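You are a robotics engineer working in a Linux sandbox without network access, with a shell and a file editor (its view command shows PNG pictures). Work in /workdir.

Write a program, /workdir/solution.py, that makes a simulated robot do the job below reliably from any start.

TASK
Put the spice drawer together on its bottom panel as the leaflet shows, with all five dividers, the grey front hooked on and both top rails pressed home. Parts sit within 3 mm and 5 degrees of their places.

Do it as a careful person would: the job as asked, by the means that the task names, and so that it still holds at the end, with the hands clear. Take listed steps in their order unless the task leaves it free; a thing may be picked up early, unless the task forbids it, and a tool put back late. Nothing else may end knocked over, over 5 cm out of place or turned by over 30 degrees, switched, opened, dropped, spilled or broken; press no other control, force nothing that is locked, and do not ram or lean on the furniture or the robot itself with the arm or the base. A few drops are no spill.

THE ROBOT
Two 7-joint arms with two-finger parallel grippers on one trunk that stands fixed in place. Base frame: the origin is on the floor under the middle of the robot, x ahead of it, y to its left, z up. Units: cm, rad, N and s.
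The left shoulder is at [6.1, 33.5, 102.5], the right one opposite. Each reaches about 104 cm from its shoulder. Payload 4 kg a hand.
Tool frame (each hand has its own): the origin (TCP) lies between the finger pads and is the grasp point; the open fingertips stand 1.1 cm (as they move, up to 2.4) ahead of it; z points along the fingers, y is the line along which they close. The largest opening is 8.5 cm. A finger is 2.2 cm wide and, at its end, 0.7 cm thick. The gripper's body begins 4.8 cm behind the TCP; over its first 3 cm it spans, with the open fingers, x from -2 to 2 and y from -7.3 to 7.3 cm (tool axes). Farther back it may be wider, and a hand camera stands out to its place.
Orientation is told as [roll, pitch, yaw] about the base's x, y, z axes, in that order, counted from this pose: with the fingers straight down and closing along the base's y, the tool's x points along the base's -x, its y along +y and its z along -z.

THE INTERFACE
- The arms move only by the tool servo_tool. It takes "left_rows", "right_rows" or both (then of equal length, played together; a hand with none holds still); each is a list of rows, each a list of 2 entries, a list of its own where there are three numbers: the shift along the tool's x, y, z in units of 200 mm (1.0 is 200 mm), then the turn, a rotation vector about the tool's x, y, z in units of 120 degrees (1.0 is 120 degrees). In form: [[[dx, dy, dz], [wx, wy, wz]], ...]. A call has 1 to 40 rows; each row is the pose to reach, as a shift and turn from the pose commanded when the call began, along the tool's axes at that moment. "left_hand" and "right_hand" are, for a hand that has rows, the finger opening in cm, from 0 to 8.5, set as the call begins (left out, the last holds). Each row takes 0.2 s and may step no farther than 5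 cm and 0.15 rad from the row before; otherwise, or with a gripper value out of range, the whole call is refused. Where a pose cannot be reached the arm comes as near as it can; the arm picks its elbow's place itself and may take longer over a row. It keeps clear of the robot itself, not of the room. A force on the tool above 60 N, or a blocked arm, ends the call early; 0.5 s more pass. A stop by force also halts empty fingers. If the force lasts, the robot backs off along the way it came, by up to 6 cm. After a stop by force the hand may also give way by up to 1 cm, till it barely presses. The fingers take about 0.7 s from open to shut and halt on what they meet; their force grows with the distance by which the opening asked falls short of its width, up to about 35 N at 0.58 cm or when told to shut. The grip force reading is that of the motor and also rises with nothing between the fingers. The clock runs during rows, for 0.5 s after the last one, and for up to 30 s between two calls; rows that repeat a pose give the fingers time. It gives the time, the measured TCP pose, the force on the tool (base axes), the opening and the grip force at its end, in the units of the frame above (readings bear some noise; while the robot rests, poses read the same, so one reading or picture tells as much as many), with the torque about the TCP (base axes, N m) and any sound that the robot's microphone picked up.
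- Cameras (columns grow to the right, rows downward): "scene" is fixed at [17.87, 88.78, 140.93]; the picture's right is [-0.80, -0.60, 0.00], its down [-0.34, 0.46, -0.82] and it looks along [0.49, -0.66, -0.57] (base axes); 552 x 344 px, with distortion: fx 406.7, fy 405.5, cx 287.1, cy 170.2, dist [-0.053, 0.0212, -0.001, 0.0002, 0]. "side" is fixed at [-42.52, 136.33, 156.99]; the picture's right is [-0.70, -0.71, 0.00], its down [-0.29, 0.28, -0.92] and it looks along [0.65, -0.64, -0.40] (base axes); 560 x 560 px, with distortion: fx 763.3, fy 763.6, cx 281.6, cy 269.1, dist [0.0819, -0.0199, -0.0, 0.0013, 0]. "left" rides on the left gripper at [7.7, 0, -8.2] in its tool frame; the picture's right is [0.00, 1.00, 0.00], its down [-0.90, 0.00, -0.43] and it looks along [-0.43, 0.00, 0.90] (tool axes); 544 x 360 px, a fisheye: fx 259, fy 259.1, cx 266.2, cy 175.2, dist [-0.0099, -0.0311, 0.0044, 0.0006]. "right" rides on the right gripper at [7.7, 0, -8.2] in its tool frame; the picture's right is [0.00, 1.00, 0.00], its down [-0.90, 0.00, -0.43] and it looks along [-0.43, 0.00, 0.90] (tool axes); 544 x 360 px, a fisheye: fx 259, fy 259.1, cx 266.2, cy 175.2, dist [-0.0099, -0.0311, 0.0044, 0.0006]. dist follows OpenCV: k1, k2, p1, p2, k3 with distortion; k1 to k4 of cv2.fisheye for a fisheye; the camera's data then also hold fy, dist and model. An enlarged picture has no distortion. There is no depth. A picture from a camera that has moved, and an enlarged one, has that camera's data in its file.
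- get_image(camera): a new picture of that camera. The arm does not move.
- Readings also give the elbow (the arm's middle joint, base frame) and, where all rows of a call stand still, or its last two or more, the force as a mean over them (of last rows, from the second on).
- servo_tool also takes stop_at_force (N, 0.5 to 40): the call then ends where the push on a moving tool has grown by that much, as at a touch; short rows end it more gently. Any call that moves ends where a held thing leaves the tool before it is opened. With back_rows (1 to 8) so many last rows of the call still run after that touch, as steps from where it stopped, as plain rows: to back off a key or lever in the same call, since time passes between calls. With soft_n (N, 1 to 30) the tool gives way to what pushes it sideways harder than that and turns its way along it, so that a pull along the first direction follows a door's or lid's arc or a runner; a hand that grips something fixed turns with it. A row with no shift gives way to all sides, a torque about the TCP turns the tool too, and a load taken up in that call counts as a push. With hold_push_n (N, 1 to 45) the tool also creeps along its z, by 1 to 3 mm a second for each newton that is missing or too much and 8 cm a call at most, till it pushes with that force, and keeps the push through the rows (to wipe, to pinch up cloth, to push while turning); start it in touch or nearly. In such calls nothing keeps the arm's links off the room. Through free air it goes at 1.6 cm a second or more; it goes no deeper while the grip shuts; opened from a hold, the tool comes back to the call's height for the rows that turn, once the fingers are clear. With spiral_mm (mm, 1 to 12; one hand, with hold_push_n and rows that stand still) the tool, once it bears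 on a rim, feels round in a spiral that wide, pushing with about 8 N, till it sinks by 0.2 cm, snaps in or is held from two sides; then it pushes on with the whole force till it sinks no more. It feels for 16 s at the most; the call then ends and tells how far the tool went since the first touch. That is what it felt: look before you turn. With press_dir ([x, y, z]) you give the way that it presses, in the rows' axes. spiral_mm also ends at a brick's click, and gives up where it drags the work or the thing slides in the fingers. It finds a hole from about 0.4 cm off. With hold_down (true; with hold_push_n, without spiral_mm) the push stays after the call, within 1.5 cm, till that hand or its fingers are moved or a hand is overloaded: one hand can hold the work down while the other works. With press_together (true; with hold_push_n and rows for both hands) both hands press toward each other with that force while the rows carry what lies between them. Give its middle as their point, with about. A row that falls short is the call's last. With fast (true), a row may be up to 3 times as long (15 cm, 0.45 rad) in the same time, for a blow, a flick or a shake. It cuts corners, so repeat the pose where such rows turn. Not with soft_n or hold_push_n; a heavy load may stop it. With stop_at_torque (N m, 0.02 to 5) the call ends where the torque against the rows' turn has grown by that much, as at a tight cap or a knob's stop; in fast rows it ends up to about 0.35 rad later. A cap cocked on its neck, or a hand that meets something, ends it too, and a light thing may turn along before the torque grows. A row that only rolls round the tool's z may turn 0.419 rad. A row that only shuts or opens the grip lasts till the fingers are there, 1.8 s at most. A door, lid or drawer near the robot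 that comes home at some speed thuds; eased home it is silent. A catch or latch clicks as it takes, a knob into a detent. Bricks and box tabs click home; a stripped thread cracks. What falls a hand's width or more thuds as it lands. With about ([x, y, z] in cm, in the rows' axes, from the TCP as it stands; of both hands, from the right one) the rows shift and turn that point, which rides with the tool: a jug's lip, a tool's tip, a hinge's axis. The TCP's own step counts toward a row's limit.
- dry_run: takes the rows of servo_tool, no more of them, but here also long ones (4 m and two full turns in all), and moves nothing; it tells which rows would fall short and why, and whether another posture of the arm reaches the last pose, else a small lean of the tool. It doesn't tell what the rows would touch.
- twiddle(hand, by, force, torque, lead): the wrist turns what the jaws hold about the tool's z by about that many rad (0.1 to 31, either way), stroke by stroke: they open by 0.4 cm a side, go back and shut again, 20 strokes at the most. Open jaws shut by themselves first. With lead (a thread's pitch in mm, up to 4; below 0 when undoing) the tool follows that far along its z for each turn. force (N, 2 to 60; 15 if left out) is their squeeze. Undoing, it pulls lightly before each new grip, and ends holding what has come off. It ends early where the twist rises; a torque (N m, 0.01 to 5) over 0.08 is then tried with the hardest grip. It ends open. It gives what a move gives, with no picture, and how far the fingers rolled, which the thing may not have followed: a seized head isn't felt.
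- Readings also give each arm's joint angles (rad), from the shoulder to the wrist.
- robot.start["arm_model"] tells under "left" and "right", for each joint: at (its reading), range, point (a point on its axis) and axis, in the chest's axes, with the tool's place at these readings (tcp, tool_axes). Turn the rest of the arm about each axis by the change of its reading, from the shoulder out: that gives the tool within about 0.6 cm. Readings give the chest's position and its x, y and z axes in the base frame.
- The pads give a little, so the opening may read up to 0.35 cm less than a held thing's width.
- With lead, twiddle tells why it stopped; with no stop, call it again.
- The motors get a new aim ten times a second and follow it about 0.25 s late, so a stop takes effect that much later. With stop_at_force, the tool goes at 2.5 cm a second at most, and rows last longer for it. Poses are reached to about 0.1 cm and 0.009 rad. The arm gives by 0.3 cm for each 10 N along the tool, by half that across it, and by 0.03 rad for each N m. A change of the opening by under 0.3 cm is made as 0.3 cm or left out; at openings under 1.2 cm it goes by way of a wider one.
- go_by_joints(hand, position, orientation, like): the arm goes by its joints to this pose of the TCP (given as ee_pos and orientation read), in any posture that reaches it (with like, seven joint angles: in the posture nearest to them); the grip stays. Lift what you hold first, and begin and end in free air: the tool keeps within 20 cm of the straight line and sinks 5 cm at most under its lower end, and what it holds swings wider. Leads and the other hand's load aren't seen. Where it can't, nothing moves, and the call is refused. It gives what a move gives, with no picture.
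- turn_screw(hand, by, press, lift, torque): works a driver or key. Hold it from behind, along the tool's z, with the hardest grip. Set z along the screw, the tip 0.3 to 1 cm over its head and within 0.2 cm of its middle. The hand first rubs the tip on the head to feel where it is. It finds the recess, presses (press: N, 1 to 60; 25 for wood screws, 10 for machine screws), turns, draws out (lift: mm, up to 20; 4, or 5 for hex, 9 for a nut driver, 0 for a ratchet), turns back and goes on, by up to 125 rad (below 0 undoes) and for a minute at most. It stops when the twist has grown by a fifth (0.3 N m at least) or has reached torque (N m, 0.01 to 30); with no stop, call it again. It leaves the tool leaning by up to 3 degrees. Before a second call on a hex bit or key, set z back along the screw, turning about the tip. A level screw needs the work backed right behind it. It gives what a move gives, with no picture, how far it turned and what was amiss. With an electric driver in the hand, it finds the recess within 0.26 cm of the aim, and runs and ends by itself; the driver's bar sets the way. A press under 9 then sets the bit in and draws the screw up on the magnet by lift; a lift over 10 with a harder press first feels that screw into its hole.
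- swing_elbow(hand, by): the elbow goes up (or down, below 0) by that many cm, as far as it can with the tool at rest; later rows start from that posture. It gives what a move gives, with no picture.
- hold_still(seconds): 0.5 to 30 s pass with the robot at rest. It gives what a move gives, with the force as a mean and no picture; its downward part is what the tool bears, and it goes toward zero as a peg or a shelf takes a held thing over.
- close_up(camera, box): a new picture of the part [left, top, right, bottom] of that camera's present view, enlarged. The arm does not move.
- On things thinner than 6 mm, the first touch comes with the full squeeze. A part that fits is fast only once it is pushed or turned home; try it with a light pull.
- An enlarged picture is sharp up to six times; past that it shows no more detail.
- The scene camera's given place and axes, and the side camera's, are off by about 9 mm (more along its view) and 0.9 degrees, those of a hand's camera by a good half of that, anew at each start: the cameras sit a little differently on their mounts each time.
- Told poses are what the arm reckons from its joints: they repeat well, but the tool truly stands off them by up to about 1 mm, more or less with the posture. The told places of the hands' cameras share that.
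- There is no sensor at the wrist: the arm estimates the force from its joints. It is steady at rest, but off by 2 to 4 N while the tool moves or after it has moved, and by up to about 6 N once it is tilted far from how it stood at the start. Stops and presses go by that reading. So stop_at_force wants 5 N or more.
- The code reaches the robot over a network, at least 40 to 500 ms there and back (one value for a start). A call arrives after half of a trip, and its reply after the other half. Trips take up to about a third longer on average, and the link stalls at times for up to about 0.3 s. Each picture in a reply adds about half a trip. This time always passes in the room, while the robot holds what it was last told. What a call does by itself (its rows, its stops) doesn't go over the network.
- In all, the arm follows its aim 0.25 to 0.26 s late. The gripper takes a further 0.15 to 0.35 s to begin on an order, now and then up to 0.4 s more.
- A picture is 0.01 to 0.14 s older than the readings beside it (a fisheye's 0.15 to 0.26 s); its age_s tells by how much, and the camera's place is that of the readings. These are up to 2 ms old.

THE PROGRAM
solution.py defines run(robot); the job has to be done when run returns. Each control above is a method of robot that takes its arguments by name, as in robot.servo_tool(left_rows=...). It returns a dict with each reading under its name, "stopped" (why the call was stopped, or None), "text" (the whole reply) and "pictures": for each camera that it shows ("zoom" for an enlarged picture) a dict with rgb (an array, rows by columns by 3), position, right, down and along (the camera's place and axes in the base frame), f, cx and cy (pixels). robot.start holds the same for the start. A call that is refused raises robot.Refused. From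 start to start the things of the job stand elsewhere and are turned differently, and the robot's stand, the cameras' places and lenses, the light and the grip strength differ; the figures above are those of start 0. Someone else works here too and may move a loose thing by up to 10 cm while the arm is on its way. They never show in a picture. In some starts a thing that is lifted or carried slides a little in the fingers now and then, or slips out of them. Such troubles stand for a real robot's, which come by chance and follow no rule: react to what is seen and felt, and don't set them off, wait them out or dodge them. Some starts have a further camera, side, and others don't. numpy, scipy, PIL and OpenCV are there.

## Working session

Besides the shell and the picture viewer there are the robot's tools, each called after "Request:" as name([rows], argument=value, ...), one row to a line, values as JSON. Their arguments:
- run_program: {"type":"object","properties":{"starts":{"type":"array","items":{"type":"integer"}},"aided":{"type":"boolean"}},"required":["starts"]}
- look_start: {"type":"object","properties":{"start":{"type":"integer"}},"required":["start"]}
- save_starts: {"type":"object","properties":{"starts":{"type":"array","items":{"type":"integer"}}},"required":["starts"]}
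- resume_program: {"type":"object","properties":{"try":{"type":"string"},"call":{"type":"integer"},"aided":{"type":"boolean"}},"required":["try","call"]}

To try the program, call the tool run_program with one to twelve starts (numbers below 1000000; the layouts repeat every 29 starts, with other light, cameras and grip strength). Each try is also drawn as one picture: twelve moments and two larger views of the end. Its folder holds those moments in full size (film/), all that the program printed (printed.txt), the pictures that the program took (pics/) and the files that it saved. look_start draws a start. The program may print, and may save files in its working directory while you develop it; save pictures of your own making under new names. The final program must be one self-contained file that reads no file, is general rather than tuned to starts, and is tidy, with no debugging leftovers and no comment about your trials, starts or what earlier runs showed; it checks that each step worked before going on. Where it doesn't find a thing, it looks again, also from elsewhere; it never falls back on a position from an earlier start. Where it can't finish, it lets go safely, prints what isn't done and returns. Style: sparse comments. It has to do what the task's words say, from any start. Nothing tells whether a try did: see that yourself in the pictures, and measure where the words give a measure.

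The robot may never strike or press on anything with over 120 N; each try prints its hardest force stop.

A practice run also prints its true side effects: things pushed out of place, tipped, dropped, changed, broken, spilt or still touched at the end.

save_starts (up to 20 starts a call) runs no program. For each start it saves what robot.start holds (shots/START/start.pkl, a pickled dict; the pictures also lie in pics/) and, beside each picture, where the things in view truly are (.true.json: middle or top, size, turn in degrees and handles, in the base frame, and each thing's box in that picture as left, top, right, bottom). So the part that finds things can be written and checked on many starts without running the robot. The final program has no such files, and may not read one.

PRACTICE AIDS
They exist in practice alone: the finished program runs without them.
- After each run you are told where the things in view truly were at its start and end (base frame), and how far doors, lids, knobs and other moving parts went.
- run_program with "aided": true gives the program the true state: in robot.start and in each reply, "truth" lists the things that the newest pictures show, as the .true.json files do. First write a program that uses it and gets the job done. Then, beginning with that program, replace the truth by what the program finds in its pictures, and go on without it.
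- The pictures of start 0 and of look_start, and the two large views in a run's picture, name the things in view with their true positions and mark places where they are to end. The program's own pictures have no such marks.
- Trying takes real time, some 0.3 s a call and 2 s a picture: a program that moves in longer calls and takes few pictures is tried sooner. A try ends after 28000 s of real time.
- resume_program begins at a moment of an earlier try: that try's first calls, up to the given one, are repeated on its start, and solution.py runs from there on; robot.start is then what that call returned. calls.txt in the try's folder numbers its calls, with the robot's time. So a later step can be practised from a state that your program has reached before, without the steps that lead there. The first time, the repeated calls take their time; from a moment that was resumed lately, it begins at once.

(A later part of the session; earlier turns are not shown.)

```bash
cd /workdir && cat src/g_job.py
```

```text
# Kinds that stand together, and where to look first for them, counted sideways from the panel.
GROUPS = {("dark", "light"): -25, ("side", "end"): 28, ("front",): 48, ("rail",): -38}
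# Shifts tried after a part has landed on a rim: away from the end that was caught, and across the part at that end.
NUDGES = [(0, 0), (0.05, 0), (0, 0.1), (0, -0.1), (0.12, 0), (-0.1, 0), (0, 0.17), (0, -0.17), (0.2, 0), (-0.2, 0)]
TIPS = [(-11, 0, 0), (11, 0, 0)]
# The point of the tool about which a held part turns when one of its ends is caught.
PADS = np.array([0, 0, 2.0])


def floor_of(kind):
    return BENCH + RACK_FLOOR * (kind in RACKED)


def on_bench(T):
    return flat(*T[:2, 3], BENCH, yaw_of(T))


def group_of(kind):
    return next(kinds for kinds in GROUPS if kind in kinds)


class Job:
    def __init__(self, robot):
        readings = dict(robot.start)
        self.arms = [Arm(robot, hand, readings) for hand in HANDS]
        self.arms[0].other, self.arms[1].other = self.arms[::-1]
        self.base = Node(flat(65, 20, BENCH))
        self.panel = Body(SHAPES["panel"], [self.base], "panel")
        self.loose, self.placed, self.strays, self.racks = [], [], [], []
        self.centre = self.base.T[:2, 3]
        self.random = np.random.default_rng(0)

    @property
    def drawer(self):
        return [self.panel] + self.placed

    @property
    def scene(self):
        return self.drawer + self.loose + self.strays

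    def left_to_fit(self, kind):
        return COUNT[kind] - sum(b.kind == kind for b in self.placed)

    def unfound(self, kind):
        return self.left_to_fit(kind) - sum(b.kind == kind for b in self.loose + self.strays)

    def free_seats(self, kind):
        return [seat for seat in SEATS[kind] if self.left_to_fit(kind) and all(b.seat is not seat for b in self.placed)]

    def fly(self, arm, *poses, grip=None):
        """Goes to the poses by way of a level at which the hand and its load clear all parts."""
        level = BENCH + 15
        if arm.load:
            level = max(level, BENCH + 10.5 - arm.hold[:3, 3] @ poses[0][2, :3])
        up, over = (arm.drawn_in(raised(T, max(level - T[2, 3], 0)), 72) for T in (arm.aim, poses[0]))
        arm.travel([up], [over, *poses], grip)

    def park(self, arm):
        """Takes the hand out of the way, and untwists the arm."""
        T = hand_pose((49, 46 * np.sign(arm.kin.shoulder[1]), BENCH + 31), 0, 0)
        if np.linalg.norm(arm.T[:3, 3] - T[:3, 3]) > 3:
            self.fly(arm, T)
            if np.abs(arm.q - arm.kin.posture(T)).max() > 1.7:
                arm.jump(T)

    # Finding things

    def spots(self, first):
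        """Points of the bench to look at: the given one, then others by their distance from it."""
        x, y = self.centre
        grid = [(x + dx, y + dy) for dx in (-8, 8, 22) for dy in range(-52, 70, 15) if y + dy > BENCH_END + 3]
        return [tuple(first)] + sorted(grid, key=lambda p: np.hypot(1.5 * (p[0] - first[0]), p[1] - first[1]))

    def view_from(self, arm, T, sigma=(0,) * 6):
        """A view from T, or from as near to it as the arm comes."""
        with contextlib.suppress(Trouble):
            self.fly(arm, arm.drawn_in(T), grip=8.5)
        return arm.look(sigma=sigma)

    def view_of(self, spot, arm=None):
        T = hand_pose((min(spot[0] - 8, self.centre[0] + 16), max(spot[1], BENCH_END + 7), BENCH + 26), 0, 0.5)
        if arm is None:
            left, right = self.arms
            near_enough = left.kin.stretch(T) < max(EASY_STRETCH + 4, right.kin.stretch(T))
            arm = left if near_enough or not right.calibrated else right
        self.park(arm.other)
        return self.view_from(arm, T)

    def find_drawer(self):
        arm, before = self.arms[0], self.base.T
        for spot in self.spots(before[:2, 3])[:12]:
            view = self.view_of(spot, arm)
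            if self.placed:
                kind = "rail" if self.left_to_fit("rail") < 2 else "side"
                found = standing([view], kind, BENCH + SEATS[kind][0][2, 3], [], 5)
                found = [b.T @ inv(seat) for _, b in found[:4] for seat in SEATS[kind]] + [before]
            else:
                found = [b.T for _, b in standing([view], "panel", BENCH, [], 3)[:1]]
            fits = []
            for T, turn in itertools.product(found, (0, math.pi)):
                self.base.T = T @ flat(0, 0, 0, turn)
                if not self.placed or abs(yaw_of(inv(before) @ self.base.T)) < QUARTER:
                    fits.append((self.locate([view]), self.base.T))
            score, self.base.T = max(fits + [(0.78, before)], key=lambda f: f[0])
            if score > 0.78:
                return
        raise Trouble("the bottom panel was not found")

    def locate(self, views):
        """Fits the drawer to the views. Returns how well it fits."""
        scene = self.scene + [arm.load for arm in self.arms if arm.load]
        if self.arms[0].calibrated:
            self.base.T = on_bench(self.base.T)
        self.base.loosen((0.5, 0.5, 0.05, 0.001, 0.001, 0.03))
        fit(views, self.drawer, scene, widths=(0.4, 0.2, 0.1, 0.05, 0.035))
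        self.base.T = flat(*self.base.T[:3, 3], yaw_of(self.base.T))
        return support(views, self.drawer, scene)

    def calibrate(self, arm):
        """Finds how the hand's camera sits on its mount, from views of the drawer from several sides."""
        for _ in range(3):
            self.park(arm.other)
            views, before = [], self.base.T
            way = math.atan2(*(before[:3, 3] - arm.kin.shoulder)[1::-1])
            for heading, tilt, back in ((0, 0.45, 3), (1.2, 0.6, 5), (-1.2, 0.6, 5), (0, 0.8, 10)):
                T = flat(*before[:3, 3], way + heading) @ hand_pose((-back, 0, 15 + 5 * bool(self.placed)), 0, tilt)
                if arm.kin.stretch(T) > EASY_STRETCH + 6:
                    T = flat(*before[:3, 3], way + heading / 3) @ hand_pose((-back, 0, 22), 0, tilt + 0.25)
                views.append(self.view_from(arm, T, (0.02, 0.02, 0.02, 0.0005, 0.0005, 0.0005)))
            self.base.T = on_bench(before)
            self.base.loosen((0.1, 0.1, 0, 0, 0, 0.01) if arm.other.calibrated else (1, 1, 0, 0, 0, 0.03))
            fit(views, self.drawer, self.scene, widths=(0.8, 0.4, 0.2, 0.1, 0.05, 0.035))
            if min(support([view], self.drawer, self.scene) for view in views) > 0.77:
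                arm.mount.loosen((0,) * 6)
                arm.calibrated = True
                return
            arm.mount.T, self.base.T = arm.told_mount, before
            self.find_drawer()
        raise Trouble(f"the {arm.hand} camera could not be calibrated")

    def search(self, kinds, first=None):
        """Looks over the bench until all loose parts of these kinds are known."""
        spots = self.spots(self.centre + (2, GROUPS[kinds]) if first is None else first)
        seen = []
        while any(self.unfound(kind) for kind in kinds):
            if not spots or len(seen) > 24:
                raise Trouble(f"a {' or '.join(k for k in kinds if self.unfound(k))} was not found")
            seen.append(spots.pop(0))
            view = self.view_of(seen[-1])
            found = [f for kind in kinds if self.unfound(kind)
                     for f in standing([view], kind, floor_of(kind), self.scene, COUNT[kind] + 3)]
            doubtful = []
            for score, body in sorted(found, key=lambda f: -f[0]):
                kind, (x, y) = body.kind, body.T[:2, 3]
                if score < 0.6 or not BENCH_END < y < self.centre[1] + 72 or x > self.centre[0] + 30:
                    continue
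                if not self.unfound(kind) or buried(kind, body.T, self.scene, THICK[kind] / 2 + 0.15):
                    continue
                off_centre = min(math.dist((x, y), spot) for spot in seen) > 5
                if score > (0.9 if off_centre else 0.84) and math.dist((x, y), view.T[:2, 3]) < 28:
                    self.loose.append(body)
                    if kind in RACKED:
                        self.racks.append(Body(RACK, [Node(raised(body.T, -RACK_FLOOR))]))
                elif off_centre:
                    doubtful.append(body)
            spots[:0] = [tuple(b.T[:2, 3]) for b in doubtful if self.unfound(b.kind)][:1]

    def confirm(self, part, view):
        """Refines a loose part's place from close by. Returns whether it faces the way that it seemed to."""
        node, level, fits = part.chain[0], flat(*part.T[:2, 3], floor_of(part.kind), yaw_of(part.T)), []
        for turn in (0, math.pi) if part.kind in ("side", "end") else (0,):
            node.T = level @ flat(0, 0, 0, turn)
            node.loosen((0.5, 0.5, 0, 0, 0, 0.03))
            fit([view], [part], self.scene, widths=(0.3, 0.15, 0.07, 0.035))
            fits.append((support([view], [part], self.scene), turn, node.T))
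        score, turn, node.T = max(fits, key=lambda f: f[0])
        if score < 0.78:
            raise Trouble(f"the {part.kind} is not where it was")
        return not turn

    def measure_hold(self, arm, views):
        """Finds how the held part lies in the fingers. Its own hand sees it edge-on, and so can't see it pitch."""
        part, node = arm.load, arm.load.chain[1]
        part.chain[0] = views[0].chain[0]
        alone, pivot, start, fits = len(views) == 1, apply(inv(node.T), PADS), node.T, []
        for pitch, drop in itertools.product((0,) if alone else (0, -0.05, 0.05, -0.12, 0.12), (0, 0.5, 1, 1.5, -0.5)):
            node.T = start @ pose(pivot - (0, 0, drop), (0, pitch, 0)) @ pose(-pivot)
            node.loosen((0.03, 0.05, 0.3, 0.001, 0.002, 0.004) if alone else (0.2, 0.05, 0.3, 0.001, 0.03, 0.004))
            fit(views, [part], self.scene, widths=(0.3, 0.15, 0.07, 0.035))
            fits.append((support(views, [part], self.scene) + 0.04 * (not fits), node.T))
            if fits[-1][0] > 0.95:
                break
        score, T = max(fits, key=lambda f: f[0])
        node.T = T if score > 0.75 else start
        return score > 0.75

    def glance(self, arm):
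        return self.measure_hold(arm, [arm.look()])

    def sight(self, arm, zoom=False):
        """Measures the held part and the drawer with both hands' cameras."""
        part, views, before = arm.load, [arm.look()], self.base.T
        part.chain[0] = views[0].chain[0]
        corners = itertools.product(*zip(part.shape.lo - (3, 2, 4), part.shape.hi + (3, 2, 1)))
        views.append(arm.other.look(apply(part.T, list(corners)), (0.2, 0.2, 0.2, 0.003, 0.003, 0.003)))
        if zoom:
            s, x = np.sign(inv(arm.hold)[0, 0]), part.shape.hi[0]
            end = itertools.product((s * (x - 5), s * (x + 1.5)), (-2, 2), (-1, HEIGHT[part.kind]))
            views.append(arm.look(apply(part.T, list(end))))
            views[2].chain[0] = part.chain[0]
        if self.locate(views) < 0.72:
            self.base.T = before
            raise Trouble("the drawer is not where it was")
        views[1].chain[0].loosen((0,) * 6)
        return self.measure_hold(arm, views)

    def check_hold(self, arm, measured):
        moved = twist(pose(-PADS) @ arm.hold @ inv(arm.load.first_hold) @ pose(PADS))
        if not measured or np.linalg.norm(moved[:3]) > 0.6 or np.linalg.norm(moved[3:]) > 0.15:
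            raise Slipped(f"the {arm.load.kind} slid in the fingers")

    # Moving things

    def make_room(self):
        """Slides the panel with the fingertips to where the arms reach all round it."""
        arm, seats = self.arms[0], {kind: self.free_seats(kind) for kind in SEATS}
        obstacles = self.racks + [b for b in self.loose if b.kind not in RACKED]
        goal = working_place(self.arms, self.base.T, self.loose, seats, obstacles)[:2, 3]
        for near_enough in (0.5, 1.2, 1.2):
            shift = np.r_[goal - self.base.T[:2, 3], 0]
            if np.linalg.norm(shift) < near_enough:
                return
            self.park(arm.other)
            top = PANEL_TOP + HEIGHT["dark"] * (self.left_to_fit("dark") < 2) + fingertip(6.5)
            presses = [self.base.T @ hand_pose((0, 0, top), heading, 0) for heading in (0, math.pi)]
            T = arm.drawn_in(max(presses, key=lambda T: T[:2, 0] @ (T[:2, 3] - arm.kin.shoulder[:2])), 70)
            self.fly(arm, raised(T, 1), grip=6.5)
            arm.move(raised(T, -0.8), pace=0.3, stop_at_force=6)
            arm.move(*[arm.aim] * 5, pose(shift + 0.5 * unit(shift)) @ arm.aim, pace=0.5, hold_push_n=20)
            arm.move(raised(arm.aim, 1), pace=0.3)
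            arm.go(frame(arm.T[:3, 3] + (0, 0, 2), T[:3, :3]))
            self.base.T = pose(shift) @ self.base.T
            self.find_drawer()

    def plan(self, kind):
        for last_try in (False, True):
            goals = [self.base.T @ seat for seat in self.free_seats(kind)]
            if kind == "front" and not last_try:
                goals = [goal for goal in goals if room(SHAPES[kind], goal, self.racks) > 0.4]
            plan = share_out(self.arms, [b for b in self.loose if b.kind == kind], goals)
            if plan:
                return plan[0]
            self.make_room()
        raise Trouble(f"no arm can bring the {kind} to its place")

    def close_on(self, arm, part, G, sigma, least_support):
        """Brings the open fingers to the grasp, shuts them, and measures how the part lies between them."""
        if arm.move(part.T @ G, stop_at_force=8, pace=0.5):
            raise Trouble(f"the fingers met something on their way to the {part.kind}")
        arm.grip(0)
        view, seen, others = arm.look(), Body(part.shape, [Node(part.T, sigma)]), [b for b in self.scene if b is not part]
        fit([view], [seen], others)
        if abs(arm.opening - width_at(part.kind, G)) > 0.25 or support([view], [seen], others) < least_support:
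            raise Trouble(f"the fingers did not close on the {part.kind}")
        arm.load, arm.load_width, part.first_hold = part, arm.opening, inv(view.chain[0].T) @ seen.T
        part.chain = [view.chain[0], Node(part.first_hold)]

    def take(self, kind):
        """Grips a loose part of this kind where it stands. Returns the move to go on with, or None."""
        move = self.plan(kind)
        arm, part, G = move.arm, move.part, move.grasp
        grasp = part.T @ G
        neighbours = [b for b in self.scene + self.racks * (kind not in RACKED) if b is not part]
        self.park(arm.other)
        try:
            self.fly(arm, arm.drawn_in(raised(grasp, 9), 71), grip=THICK[kind] + 1.8)
            if not self.confirm(part, arm.look()):
                return None
            play = np.clip(finger_room(part, G, neighbours) - 1.05, 0.2, 0.9)
            arm.go(raised(part.T @ G, 3.5), grip=THICK[kind] + 2 * play)
            self.close_on(arm, part, G, (0.2, 0.2, 0.03, 0.005, 0.003, 0.02), 0.75)
        except Trouble as trouble:
            print(f"Looking again: {trouble}.")
            self.release(arm, THICK[kind])
            arm.bad_grasps.append(grasp)
            self.loose = [b for b in self.loose if b.kind not in group_of(kind)]
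< truncated lines 289-344 >
...lose_on(arm, part, G, (0.15, 0.15, 0.15, 0.02, 0.01, 0.01), 0)
        # The pads centre the part and square it.
        off = twist(arm.hold @ G) * (1, 0, 1, 0, 1, 0)
        part.first_hold = part.chain[1].T = pose(off[:3], off[3:]) @ inv(G)

    def pick_up(self, part, finals):
        """Lifts a stray part by a grasp that is free, or else pushes it clear. Returns the arm and the grasp, or None."""
        obstacles = [b for b in self.scene if b is not part] + [Body(COMBS, rack.chain) for rack in self.racks]
        obstacles.append(Body(LEAFLET, [Node(flat(*self.centre, BENCH))]))
        for arm, G, opening in free_grasps(self.arms, part, obstacles, finals):
            T, out = part.T @ G, part.T @ backed(G, 6)
            self.park(arm.other)
            try:
                self.fly(arm, out, grip=opening)
                self.approach(arm, part, G, opening)
            except Trouble as trouble:
                print(f"Looking again: {trouble}.")
                self.release(arm, opening - 1.4, (out - T)[:3, 3])
                arm.bad_grasps.append(T)
                return None
            self.strays.remove(part)
            arm.go(raised(arm.aim, 2.5), pace=0.6)
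            return arm, G
        for arm, T, shift in itertools.islice(shoves(self.arms, part, obstacles, self.centre[0] + BRINK), 1):
            self.park(arm.other)
            self.fly(arm, raised(T, 6), grip=0)
            if arm.move(T, pace=0.5, stop_at_force=6) or arm.move(pose(shift) @ T, pace=0.5, stop_at_force=7):
                arm.bad_grasps.append(T)
            arm.move(pose(-0.5 * unit(shift)) @ arm.aim, pose((0, 0, 6) - 0.5 * unit(shift)) @ arm.aim, pace=2)
        return None

    def hand_over(self, giver, finals):
        """Passes the held part to the other hand. Returns that arm and its grasp."""
        part, taker, held, tries = giver.load, giver.other, inv(giver.hold), 0
        options = [(cost, taker, G) for cost, G in any_grasps(part.kind) if cost < 2.5 and abs(G[0, 3] - held[0, 3]) > 5]
        for arm, G in in_turn(part.kind, options, finals):
            P = meeting_pose(giver, held, G, part.kind) if arm is taker and hands_clear(part.kind, held, G) else None
            if P is None or tries > 3:
                continue
            tries, width, aside = tries + 1, width_at(part.kind, G), pose((0, 0, -10))
            self.park(taker)
            giver.travel([giver.drawn_in(raised(giver.aim, max(BENCH + 22 - giver.aim[2, 3], 0)), 72)], [P @ held])
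            try:
                taker.travel([], [P @ backed(G, 6) @ aside], grip=width + 1.6)
                views = [giver.look(), taker.look()]
                part.chain[0] = views[0].chain[0]
                part.chain[1].loosen((0.3, 0.3, 0.3, 0.03, 0.03, 0.03))
                fit(views, [part], self.scene, widths=(0.4, 0.2, 0.1, 0.05))
                self.approach(taker, part, G, width + 1.6)
            except Trouble as trouble:
                print(f"Trying again: {trouble}.")
                self.release(taker, width, (P @ backed(G, 6) - P @ G)[:3, 3])
                taker.move(taker.aim @ aside)
                continue
            giver.load = None
            self.release(giver, giver.load_width, (P @ backed(held, 6) - P @ held)[:3, 3])
            giver.move(giver.aim @ aside)
            self.park(giver)
            return taker, G
        raise Trouble(f"the {part.kind} could not be passed to the {taker.hand} hand")

    def retrieve(self, part):
        """Picks up a stray part and passes it on until a hand holds it upright. Returns the move to go on with."""
        self.seek(part)
        if part.kind != "rail" and self.admit(part):
            return None
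        at_home = Body(part.shape, [Node(part.home)], part.kind)
        finals = sorted((move for seat in self.free_seats(part.kind) for move in
                         itertools.islice(easy_moves(self.arms, at_home, self.base.T @ seat), 10)), key=lambda m: m.cost)
        try:
            held = self.pick_up(part, finals)
            for _ in range(4 * bool(held)):
                for move in finals:
                    if move.grasp is held[1]:
                        return move._replace(part=part)
                held = self.hand_over(held[0], finals)
        except Slipped as trouble:
            print(f"Looking again: {trouble}.")
            self.strays.append(part)
            return None
        if held:
            raise Trouble(f"no hand gets hold of the {part.kind} the right way up")
        return None

    # Fitting parts

    def target(self, kind, seat):
        """The seat, shifted with the walls that guide the part."""
        walls = [b for b in self.placed if b.kind == GUIDE[kind]]
        if not walls:
            return self.base.T @ seat
        tips = []
        for tip in apply(seat, TIPS):
            wall = min(walls, key=lambda b: abs(apply(inv(b.seat), tip)[1]))
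            tips.append(apply(wall.chain[1].T @ inv(wall.seat), tip))
        way = tips[1] - tips[0]
        return self.base.T @ flat(*np.mean(tips, 0)[:2], seat[2, 3], math.atan2(way[1], way[0]))

    def settle(self, arm, goal):
        """Brings the held part to the goal. The joints stick a little, so each try comes in afresh."""
        aim = goal @ inv(arm.hold)
        for k in range(10):
            miss = twist(inv(goal) @ arm.T @ arm.hold)
            if abs(miss[5]) < 0.0015 + 0.0002 * k and np.abs(miss[3:5]).max() < 0.006:
                break
            arm.play([raised(aim, 0.8) @ pose((0, 0, 0), self.random.normal(0, 0.02, 3)), aim, aim])
        for k in range(12):
            miss = twist(inv(goal) @ arm.T @ arm.hold)
            if np.abs(miss[:2]).max() < 0.02 + 0.002 * k and abs(miss[2]) < 0.08:
                break
            aim = frame((goal - arm.T @ arm.hold + arm.T)[:3, 3], arm.aim[:3, :3])
            away = np.r_[self.random.normal(0, 0.3, 2), self.random.uniform(0.5, 1)]
            arm.play([pose(away) @ aim, aim, aim])

    def heights(self, arm, goal):
        """How far the two ends of the held part are above the goal."""
        return apply(inv(goal) @ arm.T @ arm.hold, TIPS)[:, 2]

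    def enter(self, arm, seat):
        """Lowers the held part a little way into its grooves or onto its pegs, circling to find them."""
        kind, caught = arm.load.kind, 0
        entry = ENTRY[kind]
        # The front comes down with its foot swung out, clear of the panel's edge.
        lean = pose((0, 0, 5.2)) @ pose(rotvec=(-0.025 * (kind == "front"), 0, 0)) @ pose((0, 0, -5.2))
        depth = min(0.65, entry - 0.3)
        for along, across in NUDGES:
            arm.go(raised(self.target(kind, seat), entry + 0.3) @ lean @ inv(arm.hold), pace=1.5)
            self.check_hold(arm, self.sight(arm, zoom=True))
            nudge = flat(along * (-caught or 1), across / (1 + abs(caught)), 0, across * caught / 22)
            self.settle(arm, raised(self.target(kind, seat), entry + 0.3) @ nudge @ lean)
            top = arm.aim
            circling = [(min(0.12, 0.015 * (31 - k)), 1.1 * k, 0.2 + (depth + 0.1) * k / 31) for k in range(32)]
            rows = [pose((r * math.cos(a), r * math.sin(a), -drop)) @ top for r, a, drop in circling]
            arm.play(rows + rows[-1:])
            self.sight(arm)
            heights = self.heights(arm, self.base.T @ seat)
            if heights.max() < entry - depth / 2:
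                return
            caught = np.sign(heights[1] - heights[0]) * (np.ptp(heights) > 0.15)
            arm.go(raised(top, 0.3))
        raise Trouble(f"the {kind} does not go in")

    def sink(self, arm, goal, measure):
        """Lowers the held part to the goal, working it past what it catches on. Returns whether it sits."""
        line = arm.aim
        for k, (along, across) in enumerate(NUDGES):
            if k:
                arm.go(raised(arm.T, 0.4))
            aim = frame(np.r_[line[:2, 3] + goal[:2, :2] @ (along, across), arm.aim[2, 3]], line[:3, :3])
            arm.move(aim, raised(aim, -self.heights(arm, goal).mean() - 0.2), pace=0.25, stop_at_force=7)
            if self.heights(arm, goal).max() > 0.2:
                measure(arm)
            if self.heights(arm, goal).max() < 0.2 + 0.01 * k:
                return True
        return False

    def push(self, arm, force):
        arm.play([arm.aim] * 10, hold_push_n=force, press_dir=(-arm.aim[2, :3]).tolist())

    def press_home(self, arm, rail, snaps):
        """Presses a rail with the shut fingertips until it snaps."""
        lean = arm.aim[:3, :3]
        corners = apply(frame((0, 0, 0), lean), [(x, 0, fingertip(0)) for x in (-1.1, 1.1)])
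        tip = corners[corners[:, 2].argmin()]
        for x in (0, -PEG_X / 2, PEG_X / 2, -PEG_X, PEG_X, 0):
            T = frame(apply(rail.T, (x, 0, HEIGHT["rail"])) - tip, lean)
            if arm.snaps > snaps or arm.kin.stretch(raised(T, 2)) > MAX_STRETCH:
                continue
            arm.go(raised(T, 2))
            arm.grip(0)
            arm.move(raised(T, -0.5), pace=0.3, stop_at_force=6)
            for force in (25, 45):
                if arm.snaps == snaps:
                    self.push(arm, force)
            arm.go(raised(T, 2))
        if arm.snaps == snaps:
            print("A rail was pressed hard all along, but gave no snap.")

    def fit_part(self, arm, seat):
        kind, snaps = arm.load.kind, arm.snaps
        over = raised(self.target(kind, seat), max(ENTRY[kind] + 2, 7.6 * (kind == "front")))
        over = over @ pose((0, -0.7 * (kind == "front"), 0)) @ inv(arm.hold)
        midway = pose((min(self.base.T[0, 3] - over[0, 3], 0), 0, 0)) @ over
        self.fly(arm, raised(midway, BENCH + 10.5 - (over @ arm.hold)[2, 3]), arm.drawn_in(raised(over, 3), 72),
                 arm.drawn_in(over, 72))
        for W in itertools.islice(watch_poses(arm, arm.q, arm.load.shape, arm.T @ arm.hold), 4):
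            with contextlib.suppress(Trouble):
                self.fly(arm.other, W, grip=8.5)
                break
        self.check_hold(arm, self.sight(arm))
        if kind == "front":
            arm.go(raised(self.target(kind, seat), ENTRY[kind] + 0.5) @ pose((0, -0.6, 0)) @ inv(arm.hold), pace=1.5)
        self.enter(arm, seat)
        if not self.sink(arm, self.base.T @ seat, self.sight):
            raise Trouble(f"the {kind} sticks above its seat")
        for force in {"rail": (12, 20, 28), "front": ()}.get(kind, (8,)):
            if arm.snaps == snaps:
                self.push(arm, force)
        self.release(arm, THICK[kind])

    def admit(self, part, slack=0.3):
        """Counts a stray part as fitted if it sits at a free seat. Returns whether it does."""
        for seat, turn in itertools.product(self.free_seats(part.kind), ways_round(part.kind)):
            miss = twist(inv(self.base.T @ seat) @ part.T @ flat(0, 0, 0, turn))
            if np.abs(miss * (1, 1, 1, 4, 10, 10)).max() < slack:
                node = Node(seat, (0.05, 0.05, 0, 0.02 * (part.kind == "front"), 0, 0.003))
                node.T = seat @ flat(miss[0], miss[1], 0, miss[5])
                part.seat, part.chain = seat, [self.base, node]
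                self.strays.remove(part)
                self.placed.append(part)
                return True
        return False

    def check(self, arm, part, seat, snapped):
        """Looks at a part that was let go on its seat. Returns whether it sits there."""
        node, fits = part.chain[0], [(0.6, raised(part.T, 0 if snapped else 3))]
        for rise in (6, 7):
            arm.move(arm.drawn_in(raised(arm.aim, rise), 71))
            views = [arm.look()]
            self.locate(views)
            for height in [0] if snapped else np.arange(0, ENTRY[part.kind] + 0.4, 0.4):
                node.T = raised(self.target(part.kind, seat), height)
                node.loosen((0.15, 0.15, 0.15, 0.02, 0.01, 0.01))
                fit(views, [part], self.scene)
                score = support(views, [part], self.scene)
                fits.append((score - 0.18 * (height > 0), node.T))
                if score > 0.9:
                    break
            node.T = max(fits, key=lambda f: f[0])[1]
            if self.admit(part, 1.5 if snapped else 0.3):
                return True
        return False

    def fit_next(self, kind):
        """One try at fitting a part of this kind."""
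        self.search(group_of(kind))
        move = self.retrieve(self.strays[-1]) if self.strays else None
        if move is None and any(b.kind == kind for b in self.loose):
            move = self.take(kind)
        if move is None:
            return
        arm, part, seat, snaps, seated = move.arm, move.part, inv(self.base.T) @ move.goal, move.arm.snaps, True
        try:
            arm.go(raised(arm.aim, 2.5), pace=0.8)
            self.check_hold(arm, self.glance(arm))
            self.fit_part(arm, seat)
        except Trouble as trouble:
            print(f"Trying again: {trouble}.")
            seated, back = arm.snaps > snaps, False
            with contextlib.suppress(Slipped):
                back = arm.load and not seated and self.put_back(arm)
            self.release(arm, THICK[kind])
            if back:
                part.chain = [Node(part.home)]
                self.loose.append(part)
                if not isinstance(trouble, Slipped):
                    arm.bad_grasps.append(part.home @ move.grasp)
                    self.find_drawer()
                return
        self.strays.append(part)
        if seated and self.check(arm, part, seat, arm.snaps > snaps) and kind == "rail":
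            self.press_home(arm, part, snaps)
        self.park(arm.other)

    def assemble(self):
        self.find_drawer()
        self.calibrate(self.arms[0])
        self.centre = self.base.T[:2, 3]
        for kinds in list(GROUPS)[:3]:
            self.search(kinds)
        self.make_room()
        self.calibrate(self.arms[1])
        for kind in SEATS:
            for _ in range(COUNT[kind] + 8):
                if self.left_to_fit(kind):
                    self.fit_next(kind)
            if self.left_to_fit(kind):
                raise Trouble(f"the {kind} could not be fitted")
        self.find_drawer()

    def withdraw(self):
        """Sets down what a hand still holds, and takes both hands away."""
        for arm in self.arms:
            with contextlib.suppress(Trouble):
                if arm.load:
                    arm.move(raised(arm.aim, BENCH - arm.aim[2, 3]), pace=0.5, stop_at_force=6)
                    self.release(arm, arm.load_width)
            with contextlib.suppress(Trouble):
                self.park(arm)


def run(robot):
    job = Job(robot)
    try:
        job.assemble()
        print("The drawer is assembled.")
    except Trouble as trouble:
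        todo = ", ".join(f"{job.left_to_fit(kind)} {kind}" for kind in SEATS if job.left_to_fit(kind))
        print(f"Not done: {trouble}. Still to fit: {todo or 'nothing'}.")
    job.withdraw()
```

```bash
cd /workdir && sed -n 285,348p src/g_job.py
```

```text
            print(f"Looking again: {trouble}.")
            self.release(arm, THICK[kind])
            arm.bad_grasps.append(grasp)
            self.loose = [b for b in self.loose if b.kind not in group_of(kind)]
            self.search(group_of(kind), grasp[:2, 3])
            return None
        self.loose.remove(part)
        part.home = part.T
        return move

    def release(self, arm, width, way=(0, 0, 3.5)):
        if arm.load:
            arm.unload()
        arm.play([arm.T] * 2)
        arm.grip(width + 1.4)
        arm.move(pose(way) @ arm.aim, pace=2)

    def put_back(self, arm):
        """Sets the held part down where it was taken from. Returns whether it sits there."""
        part = arm.load
        if np.linalg.norm((arm.T @ arm.hold - part.home)[:2, 3]) > 1:
            arm.go(raised(arm.aim, 1.5), pace=0.5)
            self.park(arm.other)
            self.fly(arm, arm.drawn_in(raised(part.home, 3) @ inv(arm.hold), 72))
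            self.glance(arm)
        arm.go(raised(part.home, 2) @ inv(arm.hold), pace=1)
        self.settle(arm, raised(part.home, 2))
        return self.sink(arm, part.home, self.glance)

    # Getting back a part that was dropped

    def seek(self, part):
        """Finds a stray part, from views all round the place where it was lost."""
        lost, others = part.T, [b for b in self.scene if b is not part]
        arm = min(self.arms, key=lambda a: math.dist(a.kin.shoulder, lost[:3, 3]))
        for shift in ((0, 0), (-4, 9), (-4, -9), (6, 0)):
            views = [self.view_of(lost[:2, 3] + shift + d, arm) for d in ((-6, -4), (2, -12), (6, 4), (-2, 12))]
            nodes = [self.base] + [view.chain[0] for view in views]
            for node in nodes:
                node.loosen((0.12, 0.12, 0.12, 0.004, 0.004, 0.004))
            aligned = self.locate(views) > 0.72
            for node in nodes:
                node.T = node.T if aligned else node.prior
                node.loosen((0,) * 6)
            for b in self.loose:
                refit(views, b, others)
            seats = [raised(self.base.T @ seat, z) for seat in self.free_seats(part.kind) for z in (0, ENTRY[part.kind])]
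            T = fallen(views, part.kind, others, lost, [part.home] + seats)
            if T is not None:
                part.chain = [Node(T)]
                return
        raise Trouble(f"the dropped {part.kind} was not found")

    def approach(self, arm, part, G, opening):
        """Looks at a stray part from just off the grasp, and grips it."""
        arm.go(part.T @ backed(G, 6), grip=opening)
        part.chain[-1].loosen((0.15, 0.15, 0.15, 0.01, 0.005, 0.005))
        fit([arm.look()], [part], self.scene)
        arm.go(part.T @ backed(G, 3))
        self.close_on(arm, part, G, (0.15, 0.15, 0.15, 0.02, 0.01, 0.01), 0)
        # The pads centre the part and square it.
        off = twist(arm.hold @ G) * (1, 0, 1, 0, 1, 0)
        part.first_hold = part.chain[1].T = pose(off[:3], off[3:]) @ inv(G)
```

```bash
cd /workdir && cat src/f_plan.py
```

```text
QUARTER = math.pi / 2
# Places on the panel, in the order of the leaflet. The front takes either of its two.
SEATS = {
    "side": [flat(0, s * SIDE_Y, PANEL_TOP, (1 + s) * QUARTER) for s in SIGNS],
    "end": [flat(s * END_X, 0, PANEL_TOP, s * QUARTER) for s in SIGNS],
    "dark": [flat(0, y, PANEL_TOP) for y in DARK_Y],
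    "light": [flat(x, 0, PANEL_TOP, QUARTER) for x in LIGHT_X],
    "front": [flat(s * FRONT_X, 0, 0.25, s * QUARTER) for s in SIGNS],
    "rail": [flat(0, s * SIDE_Y, PANEL_TOP + WALL) for s in SIGNS],
}
COUNT = {"side": 2, "end": 2, "dark": 2, "light": 3, "front": 1, "rail": 2}
# How far above its seat a part first meets the others, and which of them guide it.
ENTRY = {"side": 1.2, "end": 5.6, "dark": 5.6, "light": 5.6, "front": 1.4, "rail": 0.8}
GUIDE = {"side": None, "end": "side", "dark": "end", "light": "side", "front": "end", "rail": "side"}
RACKED, RACK_FLOOR, RACK_TOP = ("side", "end", "dark", "light"), 0.8, 2.2
RACK = Shape([], [span((-12.5, 12.5), (-1.9, 1.9), (0, RACK_TOP))])
COMBS = Shape([span(around(s * 8.2, 1.3), (-2.2, 2.2), (0, RACK_TOP)) for s in SIGNS],
              [span((-9.5, 9.5), (-2.2, 2.2), (0, RACK_FLOOR))])
# Counted from where the panel lay at first: the leaflet, and the least x at which a part lies safely on the bench.
LEAFLET = Shape([], [span((17.5 + 0.7 * z, 45), (-27, 21), (0, z + 4)) for z in range(0, 25, 4)])
BRINK = -14.5
TRUNK = Shape([], [span((-20, 14), (-24, 24), (0, 125))])

Move = collections.namedtuple("Move", "cost arm part goal grasp")


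def hand_pose(p, heading, tilt):
    """The fingers point down and, by tilt, toward the heading; the camera rides on that side."""
    c, s = math.cos(tilt), math.sin(tilt)
    return flat(*p, heading) @ frame((0, 0, 0), np.array([[c, 0, s], [0, -1, 0], [s, 0, -c]]))


@functools.cache
def grasps(arm, kind):
    """Costs and tool poses of the grasps on a part's upper edge. The camera should see the part's far end."""
    costs, poses = [], []
    for s, tilt, ahead in itertools.product(SIGNS, (0.4, 0.55, 0.7, 0.85), (0,) if kind == "light" else (-2.5, 0, 2.5)):
        z = HEIGHT[kind] + 0.7 * (kind == "front")
        if kind == "rail":
            z = 0.2 + fingertip(THICK[kind]) * math.cos(tilt) + 1.1 * math.sin(tilt)
        G = hand_pose((s * (ahead - 1.3 * math.sin(tilt)), 0, z), (1 - s) * QUARTER, tilt)
        row = arm.lens.pixels(apply(inv(G @ arm.told_mount), (s * SHAPES[kind].hi[0], 0, HEIGHT[kind])))[1]
        costs.append(10 * (tilt - 0.6) ** 2 + 0.3 * abs(ahead) + np.clip((14 - row) / 6, 0, 5))
        poses.append(G)
    return np.array(costs), np.array(poses)


def strain(arm, T, rise):
    """What it costs the arm to work between each of the poses T and a pose above it."""
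    way = T[:, :3, :3] @ arm.kin.wrist + T[:, :3, 3] - arm.kin.shoulder
    low, high = np.linalg.norm(way, axis=1), np.linalg.norm(way + (0, 0, rise), axis=1)
    stretch = np.maximum(low, high)
    turn = np.arccos(np.clip((unit(T[:, :2, 0]) * unit(way[:, :2])).sum(1), -1, 1))
    cost = np.maximum(stretch - 64, 0) ** 2 / 30 + np.maximum(stretch - 69.5, 0) ** 2 + np.maximum(turn - 1.5, 0) ** 2
    return np.where((stretch > MAX_STRETCH) | (low < MIN_STRETCH), np.inf, cost)


def ways_round(kind):
    return (0, math.pi) if kind in ("dark", "light", "rail") else (0,)


def moves(arms, part, goal):
    """For each arm and each way round that the part fits: the arm, the goal, and the costs and poses of the grasps."""
    for arm in arms:
        costs, G = grasps(arm, part.kind)
        costs = costs + strain(arm, part.T @ G, 4) / 3 + 2 * arm.failed_at(part.T @ G)
        for turn in ways_round(part.kind):
            turned = goal @ flat(0, 0, 0, turn)
            yield arm, turned, costs + strain(arm, turned @ G, ENTRY[part.kind] + 0.6), G


def easy_moves(arms, part, goal):
    """The ways for one arm to take the part and set it at the goal, the easiest first."""
    options = [Move(cost, arm, part, turned, G) for arm, turned, costs, poses in moves(arms, part, goal)
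               for cost, G in zip(costs, poses) if cost < math.inf]
    for move in sorted(options, key=lambda m: m.cost)[:30]:
        poses = [part.T, raised(part.T, 4), move.goal, raised(move.goal, ENTRY[part.kind] + 0.6)]
        if all(move.arm.kin.posture(T @ move.grasp) is not None for T in poses):
            yield move


def share_out(arms, parts, goals):
    """Moves that take the parts to the goals, as many as can be and the hardest first."""
    table = [[next(easy_moves(arms, part, goal), None) for goal in goals] for part in parts]
    plans = [[table[i][j] for i, j in zip(some, order) if table[i][j]]
             for some in itertools.combinations(range(len(parts)), min(len(parts), len(goals)))
             for order in itertools.permutations(range(len(goals)), len(some))]
    return sorted(min(plans, key=lambda plan: (-len(plan), sum(m.cost for m in plan))), key=lambda m: -m.cost)


def watch_poses(arm, q, shape, T):
    """Where the other hand's camera sees a part at T from the side, clear of this arm in posture q; best first."""
    free, busy, points = arm.other, arm.kin.skeleton(q), apply(T, shape.points[::2])
    hand, fingers = Body(gripper_shape(1, whole=True), [Node(arm.kin.forward(q)[0])]), gripper_shape(8.5)
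    options = []
    for angle, distance, height, turn in itertools.product(
            np.arange(-0.25, 1.3, 0.25), (27, 34, 42), (BENCH + 17, BENCH + 26), (0, QUARTER, -QUARTER)):
        heading = (angle - QUARTER) * np.sign(free.kin.shoulder[1])
        lean = math.atan(distance / (height + 7 - T[2, 3])) - (0.55 if turn else 0.1)
        W = flat(*T[:2, 3], height, heading) @ pose((-distance, 0, 0), (0, -lean, 0)) @ hand_pose((0, 0, 0), turn, 0.25)
        if MIN_STRETCH + 2 < free.kin.stretch(W) < EASY_STRETCH:
            view = View(free.lens.picture, [Node(W), free.mount], [hand, Body(fingers, [Node(W)])])
            broadside = min(abs(unit(view.T[:3, 3] - T[:3, 3]) @ T[:3, 1]), 0.6)
            options.append((view.sees(points, border=20).mean() + broadside - distance / 200 - abs(yaw_of(W)) / 12, W))
    for _, W in sorted(options, key=lambda o: -o[0]):
        posture = free.kin.posture(W)
        if posture is not None:
            links = free.kin.skeleton(posture)
            if np.linalg.norm(links[:, None] - busy, axis=-1).min() > 19 and TRUNK.distance(links[8:]).min() > 9:
                yield W


def room(shape, T, obstacles):
    """The least gap between the lower edges of a shape at T and the obstacles."""
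    P = apply(T, shape.points[shape.points[:, 2] < 0.1][::2] + (0, 0, 1))
    return min([b.shape.distance(apply(inv(b.T), P)).min() for b in obstacles], default=9.0)


def finger_room(part, G, obstacles):
    """The least gap between the obstacles and the faces of a part where the grasp G holds it."""
    pads = itertools.product((-1.2, 0, 1.2), around(0, THICK[part.kind] / 2), (0, fingertip(THICK[part.kind])))
    P = apply(part.T @ G, list(pads))
    return min([b.shape.distance(apply(inv(b.T), P)).min() for b in obstacles], default=9.0)


def working_place(arms, T, parts, seats, obstacles):
    """Where to slide the panel so that the parts can be brought to their seats and the front has room."""

    def effort(kind, goal):
        costs = [c.min() for part in parts if part.kind == kind for _, _, c, _ in moves(arms, part, goal)]
        crowding = max(1.2 - room(SHAPES[kind], goal, obstacles), 0) if kind == "front" else 0
        return min(costs + [30]) + 12 * crowding if costs else 0

    def cost(shift):
        there = pose(shift) @ T
        gaps = [room(SHAPES["panel"], pose(t * np.array(shift)) @ T, obstacles) for t in (0, 0.33, 0.67, 1)]
        work = sum((min if kind == "front" else max)(effort(kind, there @ seat) for seat in free)
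                   for kind, free in seats.items() if free)
        return work + 15 * max(min(1.2, gaps[0]) - min(gaps), 0) + 0.7 * np.linalg.norm(shift) + any(shift)

    return pose(min(itertools.product(range(0, -15, -1), range(-5, 6), (0,)), key=cost)) @ T


def width_at(kind, G):
    return THICK[kind] if abs(G[1, 1]) > 0.5 else HEIGHT[kind]


def backed(G, distance):
    """A grasp, drawn straight off the side of the part that it comes from."""
    return pose(-distance * unit(G[:3, 2] * (0, 1, 1))) @ G


@functools.cache
def any_grasps(kind):
    """Costs and tool poses of grasps from all four long sides of a part."""
    found = []
    for quarter, x, heading, tilt, depth in itertools.product(
            range(4), (0, 3.2, -3.2, 6.4, -6.4, 9.8, -9.8), (0, math.pi), (0, 0.3, 0.65), (0.47, 1.1, 1.7, 2.3)):
        width, height = (HEIGHT[kind], THICK[kind]) if quarter % 2 else (THICK[kind], HEIGHT[kind])
        if width < 7 and (tilt < 0.5 or (depth > 1 and not quarter % 2)):
            tip = hand_pose((x, 0, height / 2 - depth + 1.1 * math.sin(tilt)), heading, tilt)
            G = pose((0, 0, HEIGHT[kind] / 2), (quarter * QUARTER, 0, 0)) @ tip @ pose((0, 0, -fingertip(width)))
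            found.append(((x / 8) ** 2 + (1 + 3 * tilt) / depth + 0.3 * (x * math.cos(heading) > 0), G))
    return found


def gap(a, b):
    """The least gap between two bodies."""
    return min(q.shape.distance(apply(inv(q.T) @ p.T, p.shape.points)).min(initial=9) for p, q in ((a, b), (b, a)))


def hands_clear(kind, G, H):
    """Whether two hands can hold a part by these grasps at once, and each come to it and leave it."""

    def hand(grasp, back):
        return Body(solid_gripper(width_at(kind, grasp) + 1.6), [Node(backed(grasp, back))])

    return all(gap(hand(G, a), hand(H, b)) > 1.5 for a, b in ((0, 0), (5, 0), (0, 5)))


def opening_for(arm, part, G, obstacles):
    """How far to open the fingers to get at a fallen part by the grasp G; None if it can't be had so."""
    T, width = part.T @ G, width_at(part.kind, G)
    near = [b for b in obstacles if np.linalg.norm((b.T - T)[:2, 3]) < 40]

    def free(opening, back):
        hand = Body(solid_gripper(opening), [Node(part.T @ backed(G, back))])
        return apply(hand.T, hand.shape.points)[:, 2].min() > BENCH and all(gap(hand, b) > -0.03 for b in near)

    if free(width, 0) and all(arm.kin.posture(P) is not None for P in (T, part.T @ backed(G, 6), raised(T, 8))):
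        return next((width + play for play in (1.6, 1.0, 0.5) if all(free(width + play, d) for d in (0, 2, 5))), None)
    return None


def meeting_pose(giver, G, H, kind):
    """Where the giver, holding a part by G, can offer it to the other hand's grasp H; or None."""
    arms = (giver, giver.other)
    P = np.array([flat(56, y, BENCH + 25, yaw * math.pi / 6) @ pose(rotvec=(roll * math.pi / 8, 0, 0))
                  for y, yaw, roll in itertools.product((0, 10, -10), range(12), range(16))])
    P = P @ pose((0, 0, -HEIGHT[kind] / 2))
    costs, spread = np.abs(P[:, 1, 3]) / 20, 0
    for arm, T in zip(arms, (P @ G, P @ H)):
        side = np.sign(arm.kin.shoulder[1])
        costs = costs + strain(arm, T, 0) + 4 * (1 - T[:, :3, 2] @ unit((0.4, -0.65 * side, -0.65))) + 50 * (T[:, 2, 2] > 0.1)
        spread = spread + side * (T[:, :3, :3] @ arm.kin.wrist + T[:, :3, 3])[:, 1]
    costs[spread < 20] = np.inf
    for k in np.argsort(costs)[:min(12, (costs < 8).sum())]:
        postures = [arm.kin.posture(P[k] @ backed(grasp, d)) for d in (0, 7) for arm, grasp in zip(arms, (G, H))]
        if all(q is not None for q in postures):
            first, second = (arm.kin.skeleton(q) for arm, q in zip(arms, postures))
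            if np.linalg.norm(first[:13, None] - second[:13], axis=-1).min() > 20:
                return P[k]
    return None


def in_turn(kind, options, finals):
    """Arms and grasps for a stray part: those of the final moves, then those that need one handover, then the rest."""
    yield from ((move.arm, move.grasp) for move in finals)
    later = []
    for _, arm, G in sorted(options, key=lambda o: o[0]):
        if any(move.arm is not arm and hands_clear(kind, G, move.grasp) for move in finals):
            yield arm, G
        else:
            later.append((arm, G))
    yield from later


def free_grasps(arms, part, obstacles, finals=()):
    """The arms, grasps and openings by which a stray part can be had, best first."""
    options = [(cost + strain(arm, T[None], 8)[0] / 3 + 3 * (1 + T[2, 2]), arm, G)
               for arm in arms for cost, G in any_grasps(part.kind) for T in [part.T @ G] if T[2, 2] < -0.3]
    for arm, G in in_turn(part.kind, [o for o in options if o[0] < math.inf], finals):
        T = part.T @ G
        opening = T[2, 2] < -0.3 and not arm.failed_at(T) and opening_for(arm, part, G, obstacles)
        if opening:
            yield arm, G, opening


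def swept(shape, T, shift, kind=None):
    return [Body(shape, [Node(pose(t * np.array(shift)) @ T)], kind) for t in np.linspace(0, 1, 7)]


def pushing_poses(part, way):
    """Poses of the shut fingers just behind the end of a part that is to be pushed this way."""
    end = -part.shape.hi[0] * np.sign(way @ part.T[:3, 0])
    across = np.cross((0, 0, 1), way) * np.sign(way[0])
    for lean, depth, height, turn in itertools.product((0, 0.3, 0.55), (0.6, 0.15), (0.5, 0.75, 0.25), (1, 3, 0, 2)):
        tip = apply(part.T, (end, 0, height * HEIGHT[part.kind])) - (1.7 + 1.5 * lean) * way
        tip[2] = max(tip[2] - depth, BENCH + 0.15) + 1.2 * math.sin(lean)
        yield pose(tip, -lean * across) @ hand_pose((0, 0, fingertip(0)), yaw_of(part.T) + turn * QUARTER, 0)


def shoves(arms, part, obstacles, least_x):
    """Lengthwise pushes that would bring a stray part to where a grasp is free: the arm, its pose and its shift."""
    near = [b for b in obstacles if np.linalg.norm((b.T - part.T)[:2, 3]) < 45]
    for distance, s in itertools.product((4, 6, 8, 10), SIGNS):
        way = s * unit(part.T[:3, 0] * (1, 1, 0))
        path, shift = swept(part.shape, part.T, distance * way, part.kind), (distance + 1.2) * way
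        blocked = any(gap(p, b) < min(gap(part, b), 0) - 0.2 for p in path for b in near)
        if blocked or path[-1].T[0, 3] < least_x or next(free_grasps(arms, path[-1], near), None) is None:
            continue
        for T, arm in itertools.product(pushing_poses(part, way), arms):
            if arm.failed_at(T) or any(arm.kin.posture(P) is None for P in (T, raised(T, 7), pose(shift) @ T)):
                continue
            down, along = (swept(solid_gripper(0), T, d) for d in ((0, 0, 6), shift))
            if all(gap(hand, b) > 0.05 for hands, bodies in ((along, near), (down, near + [part]))
                   for hand in hands for b in bodies):
                yield arm, T, shift
```

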